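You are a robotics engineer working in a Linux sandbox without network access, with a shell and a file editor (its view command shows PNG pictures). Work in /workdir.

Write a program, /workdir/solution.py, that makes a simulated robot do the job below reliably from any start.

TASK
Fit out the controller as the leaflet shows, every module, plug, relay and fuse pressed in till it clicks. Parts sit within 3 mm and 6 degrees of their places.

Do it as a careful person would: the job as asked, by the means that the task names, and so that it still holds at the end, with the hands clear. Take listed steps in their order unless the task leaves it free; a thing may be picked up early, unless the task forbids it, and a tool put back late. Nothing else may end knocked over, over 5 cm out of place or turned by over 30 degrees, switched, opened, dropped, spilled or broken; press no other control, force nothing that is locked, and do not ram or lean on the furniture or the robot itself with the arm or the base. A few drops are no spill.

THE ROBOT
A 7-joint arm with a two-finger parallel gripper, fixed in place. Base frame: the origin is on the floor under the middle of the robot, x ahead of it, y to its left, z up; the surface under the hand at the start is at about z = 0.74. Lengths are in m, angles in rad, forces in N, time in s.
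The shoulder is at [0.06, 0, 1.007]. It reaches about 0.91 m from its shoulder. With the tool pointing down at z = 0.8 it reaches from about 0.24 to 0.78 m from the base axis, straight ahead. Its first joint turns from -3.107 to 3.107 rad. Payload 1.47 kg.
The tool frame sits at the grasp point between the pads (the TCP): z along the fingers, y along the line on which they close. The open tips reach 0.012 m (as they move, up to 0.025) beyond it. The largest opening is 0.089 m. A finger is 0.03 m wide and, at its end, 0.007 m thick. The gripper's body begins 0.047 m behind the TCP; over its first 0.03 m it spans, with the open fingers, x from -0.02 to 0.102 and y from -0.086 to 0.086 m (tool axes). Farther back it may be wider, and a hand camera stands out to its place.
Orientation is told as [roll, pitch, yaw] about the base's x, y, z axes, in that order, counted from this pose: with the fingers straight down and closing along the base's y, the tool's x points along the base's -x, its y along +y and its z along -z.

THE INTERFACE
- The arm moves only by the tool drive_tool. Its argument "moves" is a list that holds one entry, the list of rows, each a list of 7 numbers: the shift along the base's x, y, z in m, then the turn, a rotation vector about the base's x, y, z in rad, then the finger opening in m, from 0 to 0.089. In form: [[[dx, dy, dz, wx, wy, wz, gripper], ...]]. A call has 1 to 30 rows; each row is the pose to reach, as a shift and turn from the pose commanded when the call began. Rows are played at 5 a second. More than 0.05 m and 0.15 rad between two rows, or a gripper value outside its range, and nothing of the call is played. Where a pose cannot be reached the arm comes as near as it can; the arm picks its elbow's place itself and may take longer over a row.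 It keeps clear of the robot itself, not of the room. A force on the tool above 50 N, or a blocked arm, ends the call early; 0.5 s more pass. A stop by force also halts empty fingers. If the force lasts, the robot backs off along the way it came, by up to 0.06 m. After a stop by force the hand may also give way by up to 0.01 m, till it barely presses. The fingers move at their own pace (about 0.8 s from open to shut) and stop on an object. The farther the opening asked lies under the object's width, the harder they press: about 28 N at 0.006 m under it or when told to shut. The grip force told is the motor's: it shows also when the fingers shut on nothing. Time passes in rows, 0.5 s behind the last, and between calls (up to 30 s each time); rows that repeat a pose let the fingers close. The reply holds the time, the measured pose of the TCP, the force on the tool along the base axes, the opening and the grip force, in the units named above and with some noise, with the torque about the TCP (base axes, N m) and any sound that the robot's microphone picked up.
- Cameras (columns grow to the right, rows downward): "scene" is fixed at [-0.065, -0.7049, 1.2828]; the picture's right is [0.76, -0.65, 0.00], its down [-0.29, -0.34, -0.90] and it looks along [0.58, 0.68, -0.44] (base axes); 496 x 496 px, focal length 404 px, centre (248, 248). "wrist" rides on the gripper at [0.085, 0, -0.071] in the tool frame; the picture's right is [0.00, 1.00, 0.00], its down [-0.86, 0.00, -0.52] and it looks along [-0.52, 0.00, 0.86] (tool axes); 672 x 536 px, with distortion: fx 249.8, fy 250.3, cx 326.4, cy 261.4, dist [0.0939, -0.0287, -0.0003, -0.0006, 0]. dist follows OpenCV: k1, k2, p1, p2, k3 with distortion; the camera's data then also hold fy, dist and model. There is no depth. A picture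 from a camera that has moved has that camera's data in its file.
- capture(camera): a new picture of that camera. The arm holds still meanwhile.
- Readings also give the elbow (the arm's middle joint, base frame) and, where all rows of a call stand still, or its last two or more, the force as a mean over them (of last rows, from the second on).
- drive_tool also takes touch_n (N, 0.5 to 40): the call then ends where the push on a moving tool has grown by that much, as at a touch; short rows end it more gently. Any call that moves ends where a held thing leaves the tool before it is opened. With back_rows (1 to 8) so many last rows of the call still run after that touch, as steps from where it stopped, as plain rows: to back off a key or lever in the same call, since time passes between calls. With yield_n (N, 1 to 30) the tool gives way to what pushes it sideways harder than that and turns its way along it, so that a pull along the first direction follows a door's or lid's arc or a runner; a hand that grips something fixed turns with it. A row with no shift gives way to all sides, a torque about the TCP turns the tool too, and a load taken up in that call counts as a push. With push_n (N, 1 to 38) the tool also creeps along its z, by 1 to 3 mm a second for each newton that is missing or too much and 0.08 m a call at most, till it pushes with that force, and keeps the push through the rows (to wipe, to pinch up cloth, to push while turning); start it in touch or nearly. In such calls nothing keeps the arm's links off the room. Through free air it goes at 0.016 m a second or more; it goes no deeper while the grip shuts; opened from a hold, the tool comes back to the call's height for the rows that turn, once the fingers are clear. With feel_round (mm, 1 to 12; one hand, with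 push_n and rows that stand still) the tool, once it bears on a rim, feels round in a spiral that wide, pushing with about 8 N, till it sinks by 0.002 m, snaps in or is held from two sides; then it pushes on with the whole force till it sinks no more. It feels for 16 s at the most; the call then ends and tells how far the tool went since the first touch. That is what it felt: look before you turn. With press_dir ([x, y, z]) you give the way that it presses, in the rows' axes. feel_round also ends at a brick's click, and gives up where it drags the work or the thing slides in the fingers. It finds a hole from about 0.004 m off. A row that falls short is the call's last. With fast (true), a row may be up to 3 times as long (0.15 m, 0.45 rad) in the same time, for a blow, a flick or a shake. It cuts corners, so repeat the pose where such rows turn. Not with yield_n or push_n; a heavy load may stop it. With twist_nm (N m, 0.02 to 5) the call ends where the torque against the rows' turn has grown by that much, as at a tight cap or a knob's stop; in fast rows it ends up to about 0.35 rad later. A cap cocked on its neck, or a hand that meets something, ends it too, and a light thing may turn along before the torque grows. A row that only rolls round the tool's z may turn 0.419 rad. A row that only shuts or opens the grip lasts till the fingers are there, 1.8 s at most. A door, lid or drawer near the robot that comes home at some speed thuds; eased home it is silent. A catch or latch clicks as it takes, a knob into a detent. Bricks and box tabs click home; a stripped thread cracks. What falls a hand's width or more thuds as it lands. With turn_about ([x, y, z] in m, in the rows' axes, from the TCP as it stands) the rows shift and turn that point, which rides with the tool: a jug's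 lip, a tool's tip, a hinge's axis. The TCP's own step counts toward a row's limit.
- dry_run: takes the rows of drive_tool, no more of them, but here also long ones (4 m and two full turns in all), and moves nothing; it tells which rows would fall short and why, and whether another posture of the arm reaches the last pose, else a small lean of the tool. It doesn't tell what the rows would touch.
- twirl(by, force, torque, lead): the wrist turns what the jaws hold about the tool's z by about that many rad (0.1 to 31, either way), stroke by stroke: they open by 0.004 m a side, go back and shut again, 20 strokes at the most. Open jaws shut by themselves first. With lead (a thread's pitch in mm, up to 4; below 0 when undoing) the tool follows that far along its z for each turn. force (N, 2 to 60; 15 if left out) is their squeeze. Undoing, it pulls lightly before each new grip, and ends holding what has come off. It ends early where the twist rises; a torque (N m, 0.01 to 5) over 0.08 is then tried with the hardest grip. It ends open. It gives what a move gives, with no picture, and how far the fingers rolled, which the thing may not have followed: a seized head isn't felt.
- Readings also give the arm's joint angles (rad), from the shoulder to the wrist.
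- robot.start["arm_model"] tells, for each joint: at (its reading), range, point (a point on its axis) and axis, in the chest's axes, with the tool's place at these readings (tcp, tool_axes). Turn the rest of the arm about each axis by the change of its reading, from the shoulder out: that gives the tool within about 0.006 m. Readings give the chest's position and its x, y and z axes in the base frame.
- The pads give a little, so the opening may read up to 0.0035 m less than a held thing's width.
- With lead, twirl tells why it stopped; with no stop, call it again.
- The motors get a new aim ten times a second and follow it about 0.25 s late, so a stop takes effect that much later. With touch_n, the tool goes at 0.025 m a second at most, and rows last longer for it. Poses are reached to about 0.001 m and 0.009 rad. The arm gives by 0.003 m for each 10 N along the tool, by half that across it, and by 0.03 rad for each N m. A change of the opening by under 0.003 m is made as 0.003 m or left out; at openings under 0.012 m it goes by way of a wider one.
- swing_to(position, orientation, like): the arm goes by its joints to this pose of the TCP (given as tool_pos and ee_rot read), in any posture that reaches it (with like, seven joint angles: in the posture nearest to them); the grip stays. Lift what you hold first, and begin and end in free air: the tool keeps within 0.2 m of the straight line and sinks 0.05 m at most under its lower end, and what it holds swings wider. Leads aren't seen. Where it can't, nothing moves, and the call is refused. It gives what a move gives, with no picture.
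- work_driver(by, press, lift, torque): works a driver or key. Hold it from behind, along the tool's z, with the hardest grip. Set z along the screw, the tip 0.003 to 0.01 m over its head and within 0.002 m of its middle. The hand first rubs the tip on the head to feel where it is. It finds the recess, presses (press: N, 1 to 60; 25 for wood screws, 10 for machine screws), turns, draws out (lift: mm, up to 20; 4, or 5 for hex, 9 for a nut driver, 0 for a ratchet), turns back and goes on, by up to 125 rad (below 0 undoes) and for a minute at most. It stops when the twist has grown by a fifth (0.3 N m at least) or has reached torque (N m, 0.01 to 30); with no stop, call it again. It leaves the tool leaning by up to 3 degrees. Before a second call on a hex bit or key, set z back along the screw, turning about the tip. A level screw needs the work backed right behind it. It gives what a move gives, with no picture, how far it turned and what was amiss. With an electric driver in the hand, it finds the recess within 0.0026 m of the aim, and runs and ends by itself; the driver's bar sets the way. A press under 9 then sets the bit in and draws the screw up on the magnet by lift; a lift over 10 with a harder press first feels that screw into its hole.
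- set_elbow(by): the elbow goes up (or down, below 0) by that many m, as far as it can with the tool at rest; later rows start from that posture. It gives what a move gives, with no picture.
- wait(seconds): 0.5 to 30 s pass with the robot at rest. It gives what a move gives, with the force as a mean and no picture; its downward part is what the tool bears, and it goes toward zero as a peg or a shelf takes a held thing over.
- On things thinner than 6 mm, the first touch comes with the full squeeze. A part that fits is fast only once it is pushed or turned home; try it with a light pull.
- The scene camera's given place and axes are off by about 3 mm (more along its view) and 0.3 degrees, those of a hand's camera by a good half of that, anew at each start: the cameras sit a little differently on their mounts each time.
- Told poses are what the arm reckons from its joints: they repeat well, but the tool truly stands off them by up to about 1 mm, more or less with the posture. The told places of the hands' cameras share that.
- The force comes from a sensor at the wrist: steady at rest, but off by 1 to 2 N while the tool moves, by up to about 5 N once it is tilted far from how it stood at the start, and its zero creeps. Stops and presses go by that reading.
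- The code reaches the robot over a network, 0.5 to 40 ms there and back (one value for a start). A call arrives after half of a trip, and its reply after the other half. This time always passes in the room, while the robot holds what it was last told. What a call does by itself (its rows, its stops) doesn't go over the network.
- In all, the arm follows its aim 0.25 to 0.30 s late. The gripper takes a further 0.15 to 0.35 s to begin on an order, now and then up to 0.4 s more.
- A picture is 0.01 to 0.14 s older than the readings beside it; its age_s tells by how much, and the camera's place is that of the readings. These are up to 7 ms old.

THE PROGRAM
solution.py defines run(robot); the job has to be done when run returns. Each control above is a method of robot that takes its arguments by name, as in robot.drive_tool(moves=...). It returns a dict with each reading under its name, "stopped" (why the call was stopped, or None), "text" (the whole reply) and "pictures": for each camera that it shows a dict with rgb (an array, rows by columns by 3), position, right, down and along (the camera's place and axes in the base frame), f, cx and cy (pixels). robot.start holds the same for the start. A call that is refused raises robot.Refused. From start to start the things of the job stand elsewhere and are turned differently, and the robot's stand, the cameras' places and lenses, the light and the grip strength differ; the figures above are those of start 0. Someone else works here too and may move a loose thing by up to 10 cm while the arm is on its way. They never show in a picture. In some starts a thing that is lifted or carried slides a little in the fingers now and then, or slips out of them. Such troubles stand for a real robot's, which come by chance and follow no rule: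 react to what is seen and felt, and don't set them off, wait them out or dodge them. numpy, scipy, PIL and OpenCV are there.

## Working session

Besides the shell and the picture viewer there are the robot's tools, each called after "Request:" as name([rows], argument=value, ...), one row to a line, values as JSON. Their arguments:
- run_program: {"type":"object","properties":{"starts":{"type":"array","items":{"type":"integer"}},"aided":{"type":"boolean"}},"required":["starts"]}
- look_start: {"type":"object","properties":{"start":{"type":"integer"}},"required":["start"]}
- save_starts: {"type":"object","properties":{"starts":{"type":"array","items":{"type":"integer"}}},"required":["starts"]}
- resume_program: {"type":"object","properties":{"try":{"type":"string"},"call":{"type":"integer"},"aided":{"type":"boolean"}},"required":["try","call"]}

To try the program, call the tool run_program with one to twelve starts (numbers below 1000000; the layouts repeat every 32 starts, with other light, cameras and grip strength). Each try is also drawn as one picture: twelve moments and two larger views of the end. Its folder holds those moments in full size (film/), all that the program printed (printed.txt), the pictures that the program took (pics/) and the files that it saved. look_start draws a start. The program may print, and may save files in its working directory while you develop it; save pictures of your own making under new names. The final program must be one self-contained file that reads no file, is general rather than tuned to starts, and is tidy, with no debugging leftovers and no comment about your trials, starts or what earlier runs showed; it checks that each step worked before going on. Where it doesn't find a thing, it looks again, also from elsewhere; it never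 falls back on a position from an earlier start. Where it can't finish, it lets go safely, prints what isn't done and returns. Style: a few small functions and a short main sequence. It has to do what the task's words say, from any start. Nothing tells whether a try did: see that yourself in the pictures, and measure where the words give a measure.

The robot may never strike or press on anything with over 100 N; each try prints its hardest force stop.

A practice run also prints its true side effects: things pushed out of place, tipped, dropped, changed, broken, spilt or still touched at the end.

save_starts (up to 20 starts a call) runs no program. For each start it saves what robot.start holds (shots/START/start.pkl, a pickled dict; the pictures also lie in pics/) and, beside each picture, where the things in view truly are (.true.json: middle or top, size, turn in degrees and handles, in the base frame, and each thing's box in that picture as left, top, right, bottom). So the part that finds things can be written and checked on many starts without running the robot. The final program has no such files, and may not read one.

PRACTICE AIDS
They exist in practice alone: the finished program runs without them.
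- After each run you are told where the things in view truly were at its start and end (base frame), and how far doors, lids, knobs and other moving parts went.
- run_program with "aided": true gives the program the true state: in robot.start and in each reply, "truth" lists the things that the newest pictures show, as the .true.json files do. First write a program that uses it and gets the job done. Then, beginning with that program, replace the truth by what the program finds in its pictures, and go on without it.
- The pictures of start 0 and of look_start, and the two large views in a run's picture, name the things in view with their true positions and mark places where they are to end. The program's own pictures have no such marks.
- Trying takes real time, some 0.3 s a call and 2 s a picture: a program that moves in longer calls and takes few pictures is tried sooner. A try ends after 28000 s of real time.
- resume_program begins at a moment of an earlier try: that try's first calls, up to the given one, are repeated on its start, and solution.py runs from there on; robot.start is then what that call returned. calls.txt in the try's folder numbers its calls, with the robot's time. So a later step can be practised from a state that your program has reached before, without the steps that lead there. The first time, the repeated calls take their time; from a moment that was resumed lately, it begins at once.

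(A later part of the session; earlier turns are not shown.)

```bash
cd /workdir && cat src/20_arm.py src/30_vision.py
```

```text
# ---------------------------------------------------------------- the hand and the arm

OPEN = 0.089
LEVEL = np.diag([-1.0, 1.0, -1.0])
CAMERA = np.array([0.085, 0.0, -0.071])
SHOULDER = np.array([0.06, 0.0, 1.007])
REACH = 0.638
PUSH = 25


def attitude(yaw, pitch):
    """Tool axes with the camera ahead along yaw and the fingers leaning ahead by pitch."""
    return Rotation.from_euler("ZY", [yaw, -pitch]).as_matrix() @ np.diag([1.0, -1.0, -1.0])


def tip_length(gap):
    """How far the fingertips reach beyond the TCP; they swing on links."""
    return np.sqrt(0.055 ** 2 - (gap / 2 - 0.009) ** 2) - 0.030


def finger_boxes(gap):
    y, tip = gap / 2 / MM, tip_length(gap) / MM
    pieces = [(15.5, 7, tip - 42, tip), (9.5, 13.5, tip - 45, tip - 12),
              (16, 18, tip - 58, tip - 40), (12, 32, tip - 72, tip - 55)]
    return [span((-x, side * y, top), (x, side * (y + thick), end))
            for x, thick, top, end in pieces for side in (-1, 1)]


def palm_boxes(gap):
    y = gap / 2 / MM + 44
    return [span((-8, -y, -85), (8, y, -52)), span((-22, -52, -80), (22, 52, -47)),
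            span((-38, -52, -160), (38, 52, -80))]


def hand_boxes(gap):
    return finger_boxes(gap) + palm_boxes(gap) + [
        span((-61, -25, -120), (-30, 25, -69)), span((-48, -48, -290), (48, 48, -160)),
        span((72, -20, -102), (116, 20, -57)), span((72, -20, -60), (103, 20, -47)),
        span((35, -11, -128), (83, 11, -82))]


def stretch(tools):
    """The distance from the shoulder to the wrist; the arm is straight at 0.649."""
    flange = tools[..., :3, 3] - 0.247 * tools[..., :3, 2] - SHOULDER
    along = (flange * tools[..., :3, 2]).sum(-1)
    return np.hypot(along, np.sqrt((flange ** 2).sum(-1) - along ** 2) - 0.076)


def twist(tools):
    """How far the hand is turned from having its camera on the far side."""
    bearing = heading(tools[..., :3, 3] - 0.247 * tools[..., :3, 2] - SHOULDER)
    return wrapped(bearing - heading(tools[..., :3, 1]) - np.pi / 2)


class Kinematics:
    """The arm's joints, as told at the start."""

    def __init__(self, start):
        model, chest = start["arm_model"], np.array(start["chest position"])
        self.at, self.range = np.array(model["at"]), np.array(model["range"])
        self.points, self.axes = np.array(model["point"]) + chest, unit(np.array(model["axis"]))
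        self.tool = pose(np.array(model["tcp"]) + chest,
                         Rotation.from_matrix(np.transpose(model["tool_axes"])).as_matrix())

    def forward(self, joints):
        """The tool's pose and its Jacobian."""
        spins = turn(self.axes * (joints - self.at)[:, None])
        links = pose(self.points - (spins @ self.points[..., None])[..., 0], spins)
        frames = np.array(list(itertools.accumulate(links, np.matmul)))
        tool = frames[-1] @ self.tool
        axes = (frames[:, :3, :3] @ self.axes[..., None])[..., 0]
        levers = tool[:3, 3] - apply(frames, self.points[:, None])[:, 0]
        return tool, np.vstack([np.cross(axes, levers).T, axes.T])

    def solve(self, goal, joints=None):
        """Joints for a tool pose, near those given or else with the elbow up; None if there are none."""
        if stretch(goal) > REACH + 0.005:
            return None
        margin = 0.15 if joints is None else 0.03
        if joints is None:
            bearing = heading(goal[:3, 3] - 0.247 * goal[:3, 2] - SHOULDER)
            joints = np.array([bearing, 0.2, 0, 1.6, 0, 1.2, twist(goal)])
        ease = np.array([1, 1, 0.3, 1, 0.6, 1, 1])
        for _ in range(60):
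            tool, jacobian = self.forward(joints)
            error = np.r_[goal[:3, 3] - tool[:3, 3], turn_between(tool, goal)]
            if np.abs(error).max() < 3e-4:
                inside = (joints > self.range[:, 0] + margin) & (joints < self.range[:, 1] - margin)
                return joints if inside.all() else None
            jacobian = jacobian * ease
            step = ease * (jacobian.T @ np.linalg.solve(jacobian @ jacobian.T + 1e-4 * np.eye(6), error))
            joints = joints + step * min(1, 0.3 / np.abs(step).max())
        return None

    def sweep(self, first, last):
        """The tool's poses along a swing between two sets of joints."""
        count = int(np.abs(last - first)[:6].max() / 0.025 + abs(last - first)[6] / 0.1) + 2
        return np.array([self.forward(joints)[0] for joints in np.linspace(first, last, count)])


class Arm:
    """Moves the tool to poses of the base frame and keeps the newest readings."""

    def __init__(self, robot):
        self.robot, self.kinematics = robot, Kinematics(robot.start)
        self.opening, self.snaps = min(OPEN, robot.start["finger_gap"]), 0
        self.note(robot.start)
        self.aim = self.tool

    def note(self, reply):
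        self.tool = pose(reply["tool_pos"], Rotation.from_euler("xyz", reply["ee_rot"]).as_matrix() @ LEVEL)
        self.joints, self.force = np.array(reply["joint angles"]), np.array(reply["force"])
        self.gap, self.stopped = reply["finger_gap"], reply["stopped"]
        self.snaps += any(line.startswith("heard") and ("snap" in line or "click" in line)
                          for line in reply["text"].splitlines())

    def play(self, rows, **options):
        rows = [[float(value) for value in row] + [self.opening] for row in rows]
        self.note(self.robot.drive_tool(moves=[rows], **options))

    def settle(self, goal, slack=0.003):
        distance, angle = apart(self.tool, goal)
        arrived = distance < slack and angle < 10 * slack and not self.stopped
        self.aim = goal if arrived else self.tool
        return arrived

    def drive(self, goal, **options):
        """Go straight to a pose; tell whether the tool got there."""
        way = np.r_[goal[:3, 3] - self.tool[:3, 3], turn_between(self.aim, goal)]
        count = int(max(length(way[:3]) / 0.03, length(way[3:]) / 0.12)) + 1
        self.play([way * k / count for k in range(1, count + 1)] + [way], **options)
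        return self.settle(goal)

    def swing(self, goal, joints):
        """Go to a pose by the joints; tell whether the tool got there."""
        angles = Rotation.from_matrix(goal[:3, :3] @ LEVEL).as_euler("xyz")
        self.note(self.robot.swing_to(position=goal[:3, 3].tolist(), orientation=angles.tolist(), like=joints.tolist()))
        return self.settle(goal, 0.025)

    def set_fingers(self, opening):
        self.opening = float(np.clip(opening, 0, OPEN))
        self.play([np.zeros(6)])

    def rest(self):
        self.note(self.robot.wait(seconds=0.5))

    def press(self, **options):
        """Bear down firmly, then ease off."""
        self.play([np.zeros(6)] * 8, push_n=PUSH, press_dir=[0, 0, -1], **options)
        if self.force[2] > 6:
            self.play([np.zeros(6)] * 5, push_n=2, press_dir=[0, 0, -1])
        self.aim = self.tool


# ---------------------------------------------------------------- pictures

TABLE_TINT = np.array([1.045, 1.0, 0.9], np.float32)
HUES = {"red": (3, 11, 0.35), "orange": (20, 10, 0.42), "brown": (18, 12, 0.3), "yellow": (45, 11, 0.4),
        "green": (128, 30, 0.28), "teal": (178, 18, 0.28), "blue": (219, 15, 0.35), "purple": (268, 22, 0.28),
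        "pink": (340, 14, 0.25), "coil": (18, 11, 0.4)}


def ramp(values, low, high):
    return np.clip((values - low) / (high - low), 0, 1)


def blur(image, sigma):
    return cv2.GaussianBlur(image, (0, 0), sigma)


def sample(image, pixels):
    """The image's values at pixel positions, 0 outside it."""
    flat = pixels.reshape(-1, 2).astype(np.float32)
    padded = np.resize(flat, (len(flat) // 1024 + 1, 1024, 2))
    values = cv2.remap(image, padded, None, cv2.INTER_LINEAR)
    return values.reshape((-1,) + image.shape[2:])[:len(flat)].reshape(pixels.shape[:-1] + image.shape[2:])


def told_pose(picture):
    axes = Rotation.from_matrix(np.transpose([picture["right"], picture["down"], picture["along"]]))
    return pose(picture["position"], axes.as_matrix())


class Eye:
    """The wrist camera: how it sits on its mount, and the table's colour in its pictures."""

    def __init__(self, picture, tool):
        self.lens = np.array([[picture["f"], 0, picture["cx"]], [0, picture["fy"], picture["cy"]], [0, 0, 1]])
        self.distortion, self.shape = np.array(picture["dist"], float), picture["rgb"].shape[:2]
        self.coarse = grid(np.arange(0.5, self.shape[0], 2), np.arange(0.5, self.shape[1], 2))[:, ::-1]
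        plane = cv2.undistortPoints(self.coarse[:, None].copy(), self.lens, self.distortion)[:, 0]
        self.rays = unit(np.c_[plane, np.ones(len(plane))])
        self.to_tool, self.mount, self.table = inverse(told_pose(picture)) @ tool, pose(), None

    def project(self, points):
        """Pixels of points given in the camera's frame."""
        depth = np.maximum(points[..., 2], 1e-3)
        x, y = points[..., 0] / depth, points[..., 1] / depth
        k1, k2, p1, p2, k3 = self.distortion
        r2 = np.minimum(x * x + y * y, 3.0)
        gain = 1 + r2 * (k1 + r2 * (k2 + r2 * k3)) + 2 * (p1 * y + p2 * x) * (r2 < 3)
        return np.stack([self.lens[0, 0] * (x * gain + p2 * r2) + self.lens[0, 2],
                         self.lens[1, 1] * (y * gain + p1 * r2) + self.lens[1, 2]], -1)

    def spread(self, coarse):
        """A picture-sized map from values on the coarse rays."""
        return cv2.resize(coarse.astype(np.float32).reshape(self.shape[0] // 2, -1), self.shape[::-1])


class View:
    """One picture, with the maps that are drawn from it."""

    def __init__(self, eye, picture, gap):
        self.eye, self.image, self.colours = eye, picture["rgb"].astype(np.float32), {}
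        self.told = told_pose(picture)
        self.tool = self.told @ eye.to_tool
        self.hand = placed(self.tool, finger_boxes(gap) + palm_boxes(gap))

    @property
    def camera(self):
        return self.told @ self.eye.mount

    def project(self, points):
        return self.eye.project(apply(inverse(self.camera), points))

    def covered(self, boxes, margin=0.002):
        """The pixels on which any of these boxes show."""
        far = apply(self.camera, self.eye.rays)
        return self.eye.spread(hidden(self.camera[:3, 3], far, [Box(b.pose, b.half + margin) for b in boxes]))

    @cached_property
    def open(self):
        """The pixels that the hand leaves free."""
        return 1 - self.covered(self.hand)

    @cached_property
    def on_table(self):
        rays = self.eye.rays @ self.camera[:3, :3].T
        hits = self.camera[:3, 3] + rays * (TABLE - self.camera[2, 3]) / np.minimum(rays[:, 2:], -1e-3)
        return self.eye.spread((np.abs(hits[:, 0] - 0.62) < 0.39) & (np.abs(hits[:, 1] + 0.01) < 0.61))

    @cached_property
    def tones(self):
        """Hue, saturation, brightness against the table nearby, and how much bluer than the table."""
        image = blur(self.image, 0.8) / self.eye.table
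        logs = np.log(image + 0.04)
        blueness = logs[..., 2] - (logs[..., 0] + logs[..., 1]) / 2
        bare = (np.abs(blueness) < 0.06) * (np.abs(logs[..., 0] - logs[..., 1]) < 0.05) * self.open * self.on_table
        total, count = (blur(cv2.resize(m, None, fx=1 / 8, fy=1 / 8, interpolation=cv2.INTER_AREA), 6)
                        for m in (bare * image[..., 1], bare))
        light = cv2.resize((total + 0.008) / (count + 0.01), self.eye.shape[::-1])
        hue, saturation, value = cv2.split(cv2.cvtColor(image * TABLE_TINT, cv2.COLOR_RGB2HSV))
        return hue, saturation, value / light, blueness

    def colour(self, name):
        """For each pixel, from -1 to 1, how surely it has that colour."""
        if name not in self.colours:
            self.colours[name] = (colour_evidence(name, *self.tones) * self.open).astype(np.float32)
        return self.colours[name]

    @cached_property
    def gold(self):
        """How much each pixel looks like a thin, warm stripe."""
        image = self.image / self.eye.table * TABLE_TINT
        warmth = np.sqrt(np.maximum(image[..., :2].mean(-1) - image[..., 2], 0) + 0.02)
        return cv2.morphologyEx(warmth, cv2.MORPH_TOPHAT, np.ones((17, 17))) * self.open

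    @cached_property
    def slopes(self):
        """The picture's structure tensor, scaled so that faint and strong edges weigh much alike."""
        image = blur(np.sqrt(self.image + 4), 0.7)
        dx, dy = (cv2.Sobel(image, cv2.CV_32F, *order, scale=1 / 8) for order in ((1, 0), (0, 1)))
        tensor = np.stack([(dx * dx).sum(-1), 2 * (dx * dy).sum(-1), (dy * dy).sum(-1)], -1)
        strength = np.sqrt(tensor[..., 0] + tensor[..., 2])
        peak = blur(cv2.dilate(strength, np.ones((5, 5))), 1.2)
        tensor /= (peak + 2 * np.median(strength) + 0.12)[..., None] ** 2
        return np.dstack([tensor, np.ones_like(peak)])


def colour_evidence(name, hue, saturation, value, blueness):
    neutral = ramp(blueness, 0.04, 0.09) * ramp(saturation, 0.32, 0.22)
    if name == "white":
        bright = blur(cv2.dilate(value, np.ones((3, 3))), 1)
        return neutral * (1 + ramp(bright, 0.5, 0.9)) - 1
    if name == "paper":
        return (2 * ramp(blueness, 0.03, 0.08) - 1) * ramp(saturation, 0.5, 0.35)
    if name == "print":
        pale = np.log(value * (1 - saturation) + 0.05)
        return 1.5 * blur(ramp(cv2.morphologyEx(pale, cv2.MORPH_TOPHAT, np.ones((9, 9))), 0.15, 0.4), 2) - 0.2
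    if name == "grey":
        against = np.maximum(ramp(saturation, 0.25, 0.4), ramp(value, 0.7, 0.9) * (1 - neutral))
        return neutral * ramp(value, 1.1, 0.9) * ramp(value, 0.3, 0.55) - against
    if name == "black":
        dark = ramp(value, 0.6, 0.35) * ramp(saturation * value, 0.16, 0.09)
        return np.maximum(2 * dark, 1.4 * neutral * ramp(value, 0.95, 0.75)) - 1
    if name == "amber":
        tinted = ramp(saturation, 0.25, 0.4) * ramp(np.abs(hue - 38), 28, 18)
        return 0.5 * np.maximum(tinted, 0.5 * ramp(value, 0.7, 0.4)) - 0.5 * ramp(value, 0.75, 0.95) * (1 - tinted)
    middle, width, least = HUES[name]
    match = ramp(np.abs((hue - middle + 180) % 360 - 180), width + 3, width - 3)
    match *= ramp(saturation, least - 0.08, least + 0.08)
    if name == "coil":
        return 2.5 * match * ramp(value, 0.12, 0.3) - 0.3
    if name in ("orange", "brown"):
        match *= ramp(value, 0.3, 0.6) if name == "orange" else ramp(value, 1.1, 0.8)
    return (match - (1 - match) * (1 - 0.7 * neutral)) * ramp(value, 0.08, 0.25)
```

```bash
cd /workdir && cat src/35_fit.py
```

```text
# ---------------------------------------------------------------- fitting poses to pictures

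FACES = [turn(np.array(vector) * np.pi / 2) for vector in
         [(0, 0, 0), (1, 0, 0), (-1, 0, 0), (0, 1, 0), (0, -1, 0), (2, 0, 0)]]
NEUTRAL = ("white", "grey", "black", "amber")


def skin_points(kind):
    """Points spread over a part's faces, their normals scaled by their share, and their colours."""
    step, points, normals = np.sqrt(kind.size @ np.roll(kind.size, 1)) / 10, [], []
    for axis, side in itertools.product(range(3), (-1, 1)):
        counts = np.maximum(np.round(kind.size / step), 1)
        ticks = [(np.arange(n) + 0.5) / n - 0.5 for n in counts]
        ticks[axis] = [side / 2]
        face = grid(*ticks) * kind.size
        points.append(face)
        normals.append(np.tile(np.eye(3)[axis] * side / kind.size[axis] / len(face), (len(face), 1)))
    points, normals = np.vstack(points), np.vstack(normals)
    colours = np.full(len(points), kind.colour, object)
    for colour, box in kind.marks:
        colours[outside(points, box) < 0.05 * MM] = colour
    points[colours == "coil", 1] *= 0.35
    return points, normals * 4 / np.abs(normals).sum(), colours


def hull_points(box):
    """Points that lie 1 mm under a box's faces."""
    ticks = grid(*[np.linspace(-1, 1, int(half / 0.002) + 1) for half in box.half])
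    return apply(box.pose, ticks[np.abs(ticks).max(1) == 1] * (box.half - MM))


def edge_points(kind):
    """Points on the edges of a part and of its marks, with tangents and the normals of the faces that meet."""
    step, rows = kind.size.sum() / 30, []
    for k, box in enumerate([Box(pose(), kind.size / 2 - 0.3 * MM)] + [box for _, box in kind.marks]):
        for axis, first, second in itertools.product(range(3), (-1, 1), (-1, 1)):
            along, one, two = np.eye(3)[axis], np.eye(3)[axis - 1] * first, np.eye(3)[axis - 2] * second
            count = round(2 * box.half[axis] / step / (1 if k == 0 else 1.5))
            for share in (np.arange(count) + 0.5) / count * 2 - 1:
                point = box.pose[:3, 3] + (along * share + one + two) * box.half
                excess = np.abs(point) - kind.size / 2
                host = np.sign(point) * (excess == excess.max())
                if k == 0 or excess.max() > 0.05 * MM:
                    rows.append((point, along, one, two) if k == 0 else (point, along, unit(host), unit(host)))
    return np.transpose(rows, (1, 0, 2))


def facing(local, points, normals):
    """How squarely faces turn to the camera, for each pose of a part in the camera's frame."""
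    eyes = -(local[:, None, :3, 3] @ local[:, :3, :3])[:, 0]
    return (eyes @ normals.T - (points * normals).sum(1)) / length(eyes)[:, None]


def colour_votes(kind, frames, view, maps):
    """For each pose, how far the colours agree with it, and how much of the part could be seen."""
    local, votes = inverse(view.camera) @ frames, np.zeros((len(frames), 2))
    for colour, image in maps.items():
        points, normals = (values[kind.skin[2] == colour] for values in kind.skin[:2])
        weights = np.maximum(facing(local, points, normals), 0)
        votes += (weights[:, None] @ sample(image, view.eye.project(apply(local, points))))[:, 0]
    return votes


def edge_votes(kind, frames, view, blockers):
    """For each pose, how well the picture's edges lie on the part's, and how many could be seen."""
    free = ~hidden(view.camera[:3, 3], apply(frames[0], kind.outline[0]), blockers)
    points, tangents, ones, twos = kind.outline[:, free]
    local = inverse(view.camera) @ frames
    squarely = np.maximum(facing(local, points, ones), facing(local, points, twos))
    weights = ramp(squarely, 0.15, 0.35) / (0.4 * len(free))
    expected = np.where((ones == twos).all(1), 0.25, 0.5)
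    moments = np.cross(local[:, :3, 3:], local[:, :3, :3], axis=1)
    x, y = np.swapaxes(local[:, :2, :3] @ np.cross(points, tangents).T + moments[:, :2] @ tangents.T, 0, 1)
    xx, xy, yy, inside = np.moveaxis(sample(view.slopes, view.eye.project(apply(local, points))), -1, 0)
    strength = np.sqrt(np.abs(xx * x * x + xy * x * y + yy * y * y) / (x * x + y * y + 1e-12))
    return np.stack([(weights * (2 * strength - expected * inside)).sum(1), (weights * inside).sum(1)], -1)


def climb(score, frame, spread, count=100, rounds=8, stiffness=0.0):
    """The best pose near a frame, by breeding trials within a spread of shifts and turns in its axes."""
    steps = RANDOM.normal(size=(count, 6)) * (np.arange(count) > 0)[:, None]
    for _ in range(rounds):
        frames = frame @ pose(steps[:, :3] * spread[:3], turn(steps[:, 3:] * spread[3:]))
        values = score(frames) - stiffness * (steps ** 2 * (spread > 0)).sum(1)
        order = np.argsort(-values)[:count // 7]
        a, b, c = steps[order[RANDOM.integers(len(order), size=(3, count - len(order)))]]
        mixed = a + (b - c) * RANDOM.uniform(0.1, 0.8, (len(a), 1)) * RANDOM.uniform(0.5, 1.5, a.shape)
        steps = np.vstack([steps[order], mixed])
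    return values[order[0]], frames[order[0]]


def freedom(axis, shift, spin):
    """The spread of a part that is flat against something across one of its axes."""
    held = np.eye(3)[axis]
    return np.r_[shift * (1 - held), spin * held]


def resting(kind, spot, axes):
    """The pose of a part that lies on the table at a spot with those axes."""
    corners = np.vstack([apply(box.pose, grid(*np.outer(box.half, (-1, 1)))) for box in kind.bulk])
    return pose((spot[0], spot[1], TABLE - (corners @ axes[2]).min()), axes)


class Match:
    """Tells how well poses of a part agree with some pictures, given what else stands there."""

    def __init__(self, kind, views, parts, board=(), leaflet=()):
        self.kind, self.views, self.solids = kind, views, list(parts) + list(board) + list(leaflet)
        self.parts, self.board, self.leaflet, self.cache = parts, board, leaflet, {}

    def maps(self, view):
        """For each of the part's colours, the evidence that nothing else explains, and where there is any."""
        if view not in self.cache:
            free = view.open * (1 - view.covered(self.parts, MM))
            own = view.on_table * (1 - 0.6 * view.covered(self.leaflet))
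            plain = np.minimum(own, 1 - 0.6 * view.covered(self.board[:2], 5 * MM))
            self.cache[view] = {
                name: np.dstack([np.minimum(view.colour(name), plain if name in NEUTRAL else own) * free, free])
                for name in set(self.kind.skin[2]) - {None}}
        return self.cache[view]

    def focus(self, spot, most=4):
        """Keep to the pictures that show a spot best."""
        worth = [sample(view.open, view.project(spot + grid(*[(-0.015, 0.015)] * 3))).mean() ** 2
                 / length(view.camera[:3, 3] - spot) for view in self.views]
        self.used = [self.views[k] for k in np.argsort(worth)[::-1][:most] if worth[k] > 0.1]
        self.corner, ticks = np.r_[spot[:2] - 0.1, TABLE], np.arange(200) * MM
        ground = self.corner + grid(ticks, ticks, [0])
        self.relief = np.float32(10 - 10 * first_hits(ground.mean(0) + UP * 10, ground, self.solids)).reshape(200, 200).T

    def drop(self, frames):
        """Poses near the spot in focus, moved up or down until the part rests on what is under it."""
        points = apply(frames, self.kind.hull) - self.corner
        return raised(frames, MM - (points[..., 2] - sample(self.relief, points[..., :2] / MM)).min(-1)[..., None])

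    def colours(self, frames):
        return sum((colour_votes(self.kind, frames, view, self.maps(view)) for view in self.used), np.zeros((len(frames), 2)))

    def edges(self, frames):
        return sum((edge_votes(self.kind, frames, view, view.hand + self.solids) for view in self.used), np.zeros((len(frames), 2)))

    def both(self, frames):
        return (self.colours(frames) + self.edges(frames))[:, 0]

    def quality(self, frame):
        """From 0 to about 1: how well a pose fits by its colours and by its edges."""
        return np.array([votes[0, 0] / (votes[0, 1] + 0.1)
                         for votes in (self.colours(frame[None]), self.edges(frame[None]))])

    def worth(self, frame):
        return np.sqrt(np.prod(np.maximum(self.quality(frame), 0)))

    def refine(self, frame):
        """The best pose close to one at which the part is thought to lie."""
        axis = np.abs(frame[2, :3]).argmax()
        spread = freedom(axis, 0.002, 0.06) + np.eye(6)[axis] * 0.4 * MM
        if abs(frame[2, axis]) < 0.999:
            spread = np.repeat([0.0015, 0.04], 3)
        frame = climb(self.both, frame, spread, 84, 8, 0.004)[1]
        return climb(lambda frames: self.edges(frames)[:, 0], frame, spread / 3, 56, 6, 0.004)[1]


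def likely_spots(match, region):
    """The places in a region at which the pictures show most of a part's colours."""
    kind, pixels = match.kind, [view.project(region) for view in match.views]
    for name in ("white", "coil", "amber", "black") if kind is RELAY else (kind.colour,):
        evidence, count = sum(sample(blur(np.maximum(match.maps(view)[name], -0.3), 220 * kind.size.min()), at)
                              for view, at in zip(match.views, pixels)).T
        votes = evidence / (count + 1) - (region[:, 2] - TABLE)
        for _ in range(4):
            spot = region[votes.argmax()]
            if votes.max() > 0:
                yield spot
            votes[length((region - spot)[:, :2]) < 0.6 * kind.size.max() + 0.005] = -9


def settled_at(match, spot, tilt):
    """The best of the ways in which a part could rest near a spot, flat or with some tilt: (value, pose)."""
    kind, effort, rough, fine = match.kind, 2 if tilt else 1, [], []

    def search(votes, frame, shift, spin, tilt, count):
        upward = np.abs(frame[2, :3]).argmax()
        spread = freedom(upward, shift, spin) + np.r_[0, 0, 0, 1 - np.eye(3)[upward]] * tilt
        value, frame = climb(lambda frames: votes(match.drop(frames)), frame, spread, count * effort, 7 * effort)
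        return value, match.drop(frame)

    for face in FACES:
        rough.append(search(lambda frames: match.colours(frames)[:, 0], pose(spot, face), 0.2 * kind.size.max(), 2.0, tilt, 126))
    rough.sort(key=lambda entry: -entry[0])
    for value, frame in rough[:4]:
        if value >= rough[0][0] - 0.25 * abs(rough[0][0]):
            for half in np.eye(4, 3) * np.pi if tilt else (0 * UP, frame[2, :3] * np.pi):
                value, twin = search(match.both, frame @ pose(axes=turn(half)), 0.0015, 0.08, tilt / 5, 56)
                fine.append((value + 0.03 * abs(value) * (twin[2, 2] > 0.5), twin))
    return max(fine, key=lambda entry: entry[0])


def find_part(match, region, guess=None):
    """How well and at what pose the pictures best show a part in a region."""
    found = [(0, None, None)]
    for spot in likely_spots(match, region):
        match.focus(spot)
        frame = settled_at(match, spot, 0)[1]
        found.append((match.worth(frame), frame, spot))
        if found[-1][0] > 0.48 and clearance(frame[None], match.kind.bulk, match.solids)[0] > 0.003:
            return found[-1][:2]
    for _, _, spot in sorted(found[1:], key=lambda entry: -entry[0])[:2]:
        match.focus(spot)
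        frame = match.refine(settled_at(match, spot, 0.5)[1])
        found.append((match.worth(frame) - 0.03, frame, spot))
    if guess is not None:
        match.focus(guess[:3, 3])
        frame = match.refine(guess)
        found.append((match.worth(frame) - 0.03, frame, None))
    return max(found, key=lambda entry: entry[0])[:2]


def find_held(match, frame, axis):
    """The pose in the hand of a part that the fingers have just shut on; None if it is not where it was."""
    match.used, tool, shifts = match.views, match.views[0].tool, np.arange(-100, 101) * 0.25 * MM
    held = inverse(tool) @ frame
    square = turn(np.cross(held[:3, axis] * np.sign(held[1, axis]), (0, 1, 0)))
    held = pose(held[:3, 3] * (1, 0, 1), square @ held[:3, :3])
    frames = pose(np.outer(shifts, unit(np.cross(UP, tool[:3, 1])))) @ tool @ held
    best = np.argmax(match.both(frames) - 0.12 * np.tanh(np.abs(shifts) / 0.003))
    return inverse(tool) @ frames[best] if abs(shifts[best]) < 0.005 else None


def follow_slide(kind, held, axis, before, now):
    """The pose in the hand at which a part looks as it did in an earlier picture, and how alike it looks."""
    frame = before.tool @ held
    points = np.clip(RANDOM.uniform(-0.62, 0.62, (6000, 3)), -0.5, 0.5) * kind.size
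    points = points[~hidden(before.camera[:3, 3], apply(frame, points * 1.01), before.hand + placed(frame, kind.bulk))]
    looks = sample(before.slopes, before.project(apply(frame, points)))
    points, looks = points[looks[:, 3] == 1], looks[looks[:, 3] == 1, :3] * (1, 0.5, 1)

    def likeness(frames):
        seen = sample(now.slopes, now.project(apply(now.tool @ frames, points)))[..., :3] * (1, 0.5, 1)
        return 2 * (seen * looks).sum((1, 2)) / ((seen ** 2).sum((1, 2)) + (looks ** 2).sum())

    spread = freedom(axis, 1.2 * MM + 3 * MM * np.abs(frame[2, :3]), 0.025) + np.eye(6)[axis] * 0.15 * MM
    return climb(likeness, held, spread, 280, 12, 0.012)


def find_board(view):
    """The pose at which the board's rows of contacts lie best on the picture's, and how well they do."""
    rows = np.vstack([row[[0, len(row) // 2, -1]] for row in CONTACTS])
    points = np.stack([rows + (0, side, 0) for side in (0, -0.012, 0.012)])

    def score(frames, image):
        on, left, right = np.moveaxis(sample(image, view.project(apply(frames[:, None], points))), 1, 0)
        return np.tanh((on - np.maximum(left, right)) / 0.1).mean(1)

    x, y, yaw = grid(np.arange(0.45, 0.85, 0.012), np.arange(-0.2, 0.2, 0.005), np.arange(-8, 9) * 0.05).T
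    frames = pose(np.c_[x, y, np.full(len(x), TABLE)], turn(np.outer(yaw, UP)))
    soft, sharp = blur(view.gold, 3), blur(view.gold, 1.5)
    values = np.concatenate([score(batch, soft) for batch in np.array_split(frames, 20)])
    return max((climb(lambda frames: score(frames, sharp), frame, freedom(2, 0.004, 0.02))
                for frame in frames[np.argsort(-values)[:5]]), key=lambda entry: entry[0])


def sight_contacts(view, board):
    """For each row of contacts that a picture shows in full: its middle on the board, and its pixel."""
    blockers, step = view.hand + placed(board, BOARD[2:]), 0.2 * MM
    for row in CONTACTS:
        middle, reach = row.mean(0), row[-1, 0] - row[:, 0].mean() + 4 * MM
        ends = apply(board, row[[0, -1]] + grid((-MM, MM), (-5 * MM, 5 * MM), [0])[:, None]).reshape(-1, 3)
        if hidden(view.camera[:3, 3], ends, blockers).any() or sample(view.open, view.project(ends)).min() < 1:
            continue
        along, across = np.arange(-reach - 7 * MM, reach + 7 * MM, step), np.arange(-70, 71) * step
        patch = sample(view.gold, view.project(apply(board, middle + grid(along, across, [0]))))
        stripes = np.outer(np.abs(along[:, None] + middle[0] - row[:, 0]).min(1) < MM, np.abs(across) < 4.5 * MM)
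        scores = cv2.matchTemplate(patch.reshape(stripes.shape), blur(stripes.astype(np.float32), 3)[35:-35, 35:-35],
                                   cv2.TM_CCOEFF_NORMED)
        if scores.max() > 0.65 and length(view.camera[:3, 3] - ends[0]) < 0.26:
            shift = (np.array(np.unravel_index(scores.argmax(), scores.shape)) - 35) * step
            yield middle, view.project(apply(board, (middle + np.r_[shift, 0])[None]))[0]


def calibrate(eye, views, board):
    """Fit the board's pose and the camera's mount together to the contacts. Returns the board's pose."""
    sightings = [(view, *sighting) for view in views for sighting in sight_contacts(view, board)]
    if len(sightings) < 12:
        raise Trouble("the board's contacts are not seen well")
    doubt = np.array([10, 10, 0.5, 30, 2, 2, 2, 4, 4, 4]) * MM

    def misfit(unknowns):
        change = unknowns * doubt
        eye.mount, frame = pose(change[4:7], turn(change[7:])), board @ pose(change[:3], turn(UP * change[3]))
        errors = [view.project(apply(frame, point[None]))[0] - pixel for view, point, pixel in sightings]
        return np.r_[np.ravel(errors) / 0.4, unknowns], frame

    best = least_squares(lambda unknowns: misfit(unknowns)[0], np.zeros(10), loss="cauchy", f_scale=2)
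    return misfit(best.x)[1]


def find_leaflet(views, board):
    """The pose of the leaflet's foot at which its rim parts paper from table best, and how well it does."""
    rim = np.vstack([grid([0], np.linspace(-0.2, 0.2, 24), [0]), grid([0], (-0.21, 0.21), np.linspace(0.01, 0.2, 14))])
    inward = np.where(rim[:, 2:] == 0, UP, -np.sign(rim) * (0, 1, 0))
    masks = [view.open * (1 - view.covered(placed(board, BOARD))) for view in views]
    maps = [np.dstack([view.colour("paper") * mask, mask]) for view, mask in zip(views, masks)]

    def contrast(frames, step):
        points = apply((frames @ LEAN)[:, None], np.stack([rim + inward * step, rim - inward * step]))
        seen = np.array([sample(image, view.project(points)) for view, image in zip(views, maps)])
        inner, outer = seen[:, :, 0], seen[:, :, 1]
        return (inner[..., 0] * outer[..., 1] - outer[..., 0] * inner[..., 1]).sum((0, 2)) / (2 * len(rim))

    offsets = grid(np.arange(0.07, 0.26, 0.01), np.arange(-0.2, 0.2, 0.01), [0], np.arange(-3, 4) * 0.07)
    frames = board @ pose(offsets[:, :3], turn(offsets[:, 3:] * UP))
    frame = frames[np.argmax(contrast(frames, 0.012))]
    for step in (0.006, 0.003):
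        value, frame = climb(lambda frames: contrast(frames, step), frame, freedom(2, step, 4 * step))
    return value, frame
```

```bash
cd /workdir && cat src/40_plan.py src/45_cell.py
```

```text
# ---------------------------------------------------------------- planning

Grips = namedtuple("Grips", "tools costs offsets")
Move = namedtuple("Move", "grip axis goal")
Station = namedtuple("Station", "above pose joints")
PLAY = 0.0045
MARGIN = 0.014
WAYS_OUT = [(0, 0), (0.02, 0), (0.04, 0), (0.06, 0), (0.085, 0), (0.11, 0), (0.15, 0), (0.2, 0),
            (0.055, 0.04), (0.055, 0.08), (0.055, 0.13)]
HUBS = [(0.45, 0.21), (0.55, 0.21), (0.42, 0.3)]


def gripping_boxes(width):
    """The room that the hand needs to open round a part of that width and to shut on it."""
    return hand_boxes(min(OPEN, width + 2 * PLAY)) + finger_boxes(width)[:2]


def grip_table(kind, axis):
    """Tool poses, in the part's frame, that hold it firmly with the fingers closing along an axis."""
    width = kind.size[axis]
    side, angle, deep, across = grid((-1, 1), np.arange(72) * np.pi / 36,
                                     np.r_[-32:-15:4, -14:9:2] * MM, np.arange(-24, 25, 4) * MM).T
    closing = np.outer(side, np.eye(3)[axis])
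    along = np.outer(np.cos(angle), np.eye(3)[axis - 1]) + np.outer(np.sin(angle), np.eye(3)[axis - 2])
    axes = np.stack([np.cross(closing, along), closing, along], -1)
    tools = pose(along * (deep - tip_length(width))[:, None] + axes[..., 0] * across[:, None], axes)
    pad = apply(tools, grid(np.arange(-13.5, 14, 3), [0], -np.arange(1.5, 36, 3)) * MM + UP * tip_length(width))
    touching = (np.abs(pad) < kind.size / 2 - 0.5 * MM).all(-1)
    area = touching.sum(1) * 9.0
    middle = (pad * touching[..., None]).sum(1) / np.maximum(touching.sum(1), 1)[:, None]
    offsets = np.linalg.norm(middle[:, :2], axis=1)
    costs = -np.log(area + 1) + 60 * offsets + 15 * np.abs(across) + 0.8 * (axis != 1)
    keep = np.flatnonzero((area > 3 * kind.size.max() / MM) & (length(middle) < 0.028))
    keep = keep[clearance(tools[keep], palm_boxes(width), kind.bulk, 0.008) > 0.007]
    if kind.extras:
        keep = keep[clearance(tools[keep], finger_boxes(width + 2 * PLAY), kind.extras, 0.005) > 0.0035]
    return Grips(tools[keep], costs[keep], offsets[keep])


def usable_grips(kind, axis, places, pushing):
    """The grips along an axis that the arm can reach at all places, and their costs."""
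    grips, costs, offsets = kind.grips[axis]
    keep = np.flatnonzero(offsets < (0.003 if pushing else 1))
    for place in places:
        keep = keep[grips[keep, :3, 2] @ place[2, :3] < -0.42]
    grips, costs = grips[keep], costs[keep]
    for place in places:
        tools = place @ grips
        far = np.maximum(stretch(tools), stretch(raised(tools, 0.06)))
        costs = costs + 1.5 * (1 + tools[:, 2, 2]) + 0.15 * twist(tools) ** 2 + 15 * np.maximum(far - 0.62, 0)
        costs[(far > REACH) | (np.abs(twist(tools)) > 2.8)] = np.inf
    order = np.argsort(costs)[:np.isfinite(costs).sum()]
    return grips[order], costs[order]


def best_grip(kind, start, goal, obstacles, kinematics, pushing=False):
    """The best move that takes a part from one pose to another in a single hold, or None."""
    found = []
    for axis in range(3):
        if max(abs(start[2, axis]), abs(goal[2, axis])) > 0.65:
            continue
        grips, costs = usable_grips(kind, axis, (start, goal), pushing)
        hand = gripping_boxes(kind.size[axis])
        for first in range(0, len(grips), 400):
            batch, cost = grips[first:first + 400], costs[first:first + 400]
            for place, height in itertools.product((start, goal), (0, 0.02, 0.045)):
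                room = clearance(raised(place @ batch, height), hand, obstacles, 0.005)
                batch, cost = batch[room > 0.0015], (cost + (height == 0) * 200 * (0.005 - room))[room > 0.0015]
            solved = (k for k in np.argsort(cost)[:6]
                      if all(kinematics.solve(place @ batch[k]) is not None for place in (start, goal)))
            best = next(solved, None)
            if best is not None:
                found.append((cost[best], Move(batch[best], axis, goal)))
                break
    return min(found, key=lambda entry: entry[0])[1] if found else None


def turns_needed(frame):
    """How many quarter turns would stand a part upright."""
    return int(round(np.arccos(np.clip(frame[2, 2], -1, 1)) / (np.pi / 2)))


def free_spots(obstacles):
    """A few places on the table with the most room around them, well within reach."""
    spots = grid(np.arange(0.38, 0.63, 0.02), np.arange(-0.46, 0.47, 0.02), [TABLE + 0.02])
    room = np.min([outside(spots, box) for box in obstacles if box is not ROOM[0]], 0)
    worth = np.minimum(room, 0.12) - 0.2 * np.abs(np.linalg.norm(spots[:, :2], axis=1) - 0.54)
    worth += RANDOM.uniform(0, 0.01, len(spots))
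    chosen = []
    for _ in range(4):
        chosen.append(spots[worth.argmax()])
        worth[np.linalg.norm(spots - chosen[-1], axis=1) < 0.12] = -1
    return chosen


def plan_move(kind, start, seat, obstacles, kinematics):
    """The first move of the shortest series that brings a part to its seat, or None."""
    def first_move(frame, spare):
        if not spare:
            return best_grip(kind, frame, seat, obstacles, kinematics, True) if frame[2, 2] > 0.6 else None
        for k, rest in enumerate(rests):
            if turns_needed(rest) < spare and rest[2, :3] @ frame[2, :3] > -0.5:
                move = best_grip(kind, frame, rest, obstacles, kinematics)
                if move and (k, spare) not in leads_on:
                    leads_on[k, spare] = bool(first_move(rest, spare - 1))
                if move and leads_on[k, spare]:
                    return move
        return None

    move, leads_on = first_move(start, 0), {}
    if move or not best_grip(kind, start, start, obstacles, kinematics):
        return move
    yaws, spots = sorted(np.arange(-5, 7) * np.pi / 6, key=abs), free_spots(obstacles)
    rests = [resting(kind, spot, turn(UP * (heading(spot) + yaw)) @ face)
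             for face in FACES for yaw in yaws for spot in spots]
    rests = [rest for rest in rests if clearance(raised(rest, 0.02)[None], kind.bulk, obstacles)[0] > 0.015]
    return next(filter(None, (first_move(start, spare) for spare in (1, 2, 3))), None)


def plan_route(arm, goal, riding, obstacles, floor, detour):
    """The stations of the lowest clear way to above a goal, swinging over a floor; a detour takes a later choice."""
    kinematics, avoided = arm.kinematics, obstacles + [span((200, -900, 600), (1200, 900, floor / MM))]

    def clear(first, last):
        return clearance(kinematics.sweep(first.joints, last.joints), riding, avoided, MARGIN + MM).min() > MARGIN

    def stations(frame, like=None):
        rises, retreats = np.transpose(WAYS_OUT)
        aboves, back = raised(frame, rises[:, None]), UP - unit(frame[:3, 3] * (1, 1, 0))
        between, poses = (pose(np.outer(retreats * share, back)) @ aboves for share in (0.4, 1))
        free = (clearance(between, riding, obstacles) > 2 * MM) & (clearance(poses, riding, avoided) > MARGIN + 2 * MM)
        found = [Station(aboves[k], poses[k], kinematics.solve(poses[k], like)) for k in np.flatnonzero(free)]
        return [station for station in found if station.joints is not None]

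    def hub(share, radius, height):
        bearing = (1 - share) * heading(arm.tool[:3, 3]) + share * heading(goal[:3, 3])
        frame = pose((radius * np.cos(bearing), radius * np.sin(bearing), TABLE + height), attitude(bearing, 0.15))
        return Station(frame, frame, kinematics.solve(frame))

    starts, ends = stations(arm.tool, arm.joints), stations(goal)
    pairs = sorted(itertools.product(starts, ends), key=lambda pair: pair[0].pose[2, 3] + pair[1].pose[2, 3])
    for pair in pairs[:0 if detour else 30]:
        if clear(*pair):
            return pair
    for shares, place in list(itertools.product(([0.5], [0, 1]), HUBS))[2 * max(detour - 1, 0):]:
        hubs = [hub(share, *place) for share in shares]
        first = next((start for start in starts if clear(start, hubs[0])), None)
        last = next((end for end in ends if clear(hubs[-1], end)), None)
        if first and last:
            return first, *hubs, last
    raise Trouble("there is no clear way")


# ---------------------------------------------------------------- what is known of the table

Hold = namedtuple("Hold", "part axis held view")
SURE, DOUBTFUL, LOST, MISSING, HELD, SEATED = "sure", "doubtful", "lost", "missing", "held", "seated"
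HINT = 0.18
EVERYWHERE = grid(np.arange(0.25, 0.93, 0.006), np.arange(-0.61, 0.6, 0.006), TABLE + np.array([0.012, 0.03, 0.05, 0.085]))
SURVEY = [(0.72, 0.2), (0.68, 0.38), (0.56, 0.4), (0.4, 0.36), (0.42, 0.15),
          (0.42, -0.17), (0.4, -0.38), (0.56, -0.42), (0.68, -0.42), (0.72, -0.24)]


class Part:
    """One part of the kit: its last known pose and how far that can be trusted."""

    def __init__(self, kind):
        self.kind, self.pose, self.state = kind, None, MISSING


class Cell:
    """The arm, its camera and all that stands on the table."""

    def __init__(self, robot):
        self.robot, self.arm = robot, Arm(robot)
        self.eye = Eye(robot.start["pictures"]["wrist"], self.arm.tool)
        self.parts = [Part(kind) for kind in ORDER for _ in kind.seats]
        self.board, self.board_boxes, self.leaflet_boxes, self.hold = None, [], [], None

    def among(self, *states):
        return [part for part in self.parts if part.state in states]

    def solids(self, *skipped):
        return [box for part in self.among(SURE, DOUBTFUL, SEATED) if part not in skipped
                for box in placed(part.pose, part.kind.bulk)]

    def obstacles(self, *skipped):
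        return ROOM + self.board_boxes + self.leaflet_boxes + self.solids(*skipped)

    def match(self, part, views):
        return Match(part.kind, views, self.solids(part), self.board_boxes, self.leaflet_boxes)

    def check(self, arrived=True):
        """Make sure that a move arrived and that the hand still has what it had."""
        if self.hold and self.arm.gap < self.hold.part.kind.size[self.hold.axis] - 0.005:
            part, self.hold = self.hold.part, None
            part.pose, part.state = self.arm.tool, LOST
            raise Trouble("it slipped out of the fingers")
        if not arrived:
            raise Trouble("the hand did not get where it should")

    def travel(self, goal, opening=None, floor=TABLE):
        """Go to a tool pose, or to the lowest clear one above it, and change the opening on the way."""
        arm, hold = self.arm, self.hold
        riding = hand_boxes(arm.gap) + (placed(hold.held, hold.part.kind.bulk) if hold else hand_boxes(opening))
        for detour in range(4):
            first, *others = plan_route(arm, goal, riding, self.obstacles(), floor, detour)
            for frame in (first.above, first.pose):
                self.check(apart(arm.tool, frame)[0] < 2 * MM or arm.drive(frame))
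            if not hold and opening != arm.opening:
                arm.set_fingers(opening)
            try:
                for station in others:
                    self.check(arm.swing(station.pose, station.joints))
            except self.robot.Refused:
                continue
            arm.rest()
            return self.check(apart(arm.tool, station.above)[0] < 0.02 or arm.drive(station.above))
        raise Trouble("there is no clear way")

    def look(self):
        return View(self.eye, self.robot.capture(camera="wrist")["pictures"]["wrist"], self.arm.gap)

    def views_from(self, stands):
        """Pictures from those of some (camera place, yaw, pitch) that the arm can reach."""
        floor = TABLE + (0.13 if self.among(LOST) else 0.075)
        for place, yaw, pitch in stands:
            try:
                self.travel(pose(place, attitude(yaw, pitch)) @ pose(-CAMERA), OPEN, floor)
            except Trouble:
                continue
            yield self.look()

    def views_round(self, spot, distance):
        """Three pictures of a spot from different sides."""
        ways = [(heading(spot) + yaw, pitch) for yaw, pitch in
                [(-0.9, 0.7), (0, -0.2), (0.9, 0.7), (0, 0.1), (0, 0.6), (-0.4, 0.9), (0.4, 0.9), (0, 1.1)]]
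        stands = [(spot - distance * attitude(yaw, pitch - 0.28)[:, 2], yaw, pitch) for yaw, pitch in ways]
        return list(itertools.islice(self.views_from(stands), 3))

    def find_fixtures(self):
        """Find the leaflet and the board, and calibrate the camera on the board's contacts."""
        for y in (0, 0.1, -0.1):
            views = list(self.views_from([((0.57, y, 1.08), 0, 0.85), ((0.58, y, 1.06), 0, 0.3)]))
            self.eye.table = np.median(views[-1].image[views[-1].open * views[-1].on_table > 0.99], 0)
            board_worth, board = find_board(views[-1])
            leaflet_worth, leaflet = find_leaflet(views, board)
            if board_worth > 0.7 and leaflet_worth > 0.5:
                break
        else:
            raise Trouble("the controller and its leaflet are not to be seen")
        self.leaflet_boxes = placed(leaflet, LEAFLET)
        stands = [(apply(board, np.array([(x, y, 0.195)]))[0], heading(board[:3, 0]) + yaw, 0.25) for x, y, yaw in
                  [(0.02, -0.09, 0), (0, -0.13, -0.7), (0, -0.02, 0.7), (0, 0.02, -0.7), (0, 0.13, 0.7), (-0.02, 0.09, 0)]]
        self.board = calibrate(self.eye, list(self.views_from(stands)), board)
        self.board_boxes = placed(self.board, BOARD)

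    def confirm(self, part, views):
        """Bring a part's pose up to date from pictures, or note that it is no longer there."""
        match = self.match(part, views)
        match.focus(part.pose[:3, 3])
        if match.used and match.colours(part.pose[None])[0, 1] > 0.55 * len(match.used):
            frame = match.refine(part.pose)
            if match.quality(frame).sum() < 0.45:
                part.state = LOST
            else:
                part.pose = frame

    def review(self, views, spot, radius):
        """Check the loose parts round a spot against some pictures."""
        for part in self.among(SURE, DOUBTFUL):
            if length((part.pose[:3, 3] - spot)[:2]) < radius:
                self.confirm(part, views)

    def search(self, part, views, region, guess=None):
        """Take a part to be where some pictures show it best; tell how well they do."""
        worth, frame = find_part(self.match(part, views), region, guess)
        if worth > HINT:
            backward = not part.kind.keyed and frame[:3, 0] @ self.board[:3, 0] < 0
            part.pose = frame @ pose(axes=turn(UP * np.pi * backward))
        part.state = DOUBTFUL if worth > 0.32 else MISSING
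        return worth

    def survey(self):
        """Look over the whole table for the parts whose places are not known."""
        spots = np.array(SURVEY) + RANDOM.uniform(-0.02, 0.02, (len(SURVEY), 2))
        views = list(self.views_from([((x, y, 1.02), np.arctan2(y, x), 0.35) for x, y in spots]))
        self.review(views, np.zeros(3), np.inf)
        for part in self.among(LOST, MISSING):
            worth = self.search(part, views, EVERYWHERE)
            if worth > 0.5 and part.pose[2, 2] > 0.999:
                part.state = SURE
            elif worth > HINT and part.state is MISSING:
                part.state = LOST

    def examine(self, part):
        """Look for a part where it was last, from high up if it is lost and from close by otherwise."""
        doubtful = part.state is DOUBTFUL
        distance, radius = (0.19, 0.05) if doubtful else (0.3, 0.26)
        spot = part.pose[:3, 3] if doubtful else np.r_[part.pose[:2, 3], TABLE + 0.02]
        views, part.state = self.views_round(spot, distance), MISSING
        if views:
            self.search(part, views, EVERYWHERE[length((EVERYWHERE - spot)[:, :2]) < radius], part.pose if doubtful else None)
        if doubtful and part.state is DOUBTFUL:
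            part.state = SURE
        self.review(views, spot, radius)

    def locate(self, kind):
        """The loose parts of a kind, once their places are sure and all else has been looked for."""
        wanted, surveys = [part for part in self.parts if part.kind is kind], 0
        for _ in range(40):
            unclear = self.among(LOST) + [part for part in wanted if part.state is DOUBTFUL]
            sure = [part for part in wanted if part.state is SURE]
            if unclear:
                self.examine(unclear[0])
            elif sure and (surveys or not self.among(MISSING)):
                return sure
            elif surveys < 2:
                surveys += 1
                self.survey()
        raise Trouble("it is nowhere to be seen")
```

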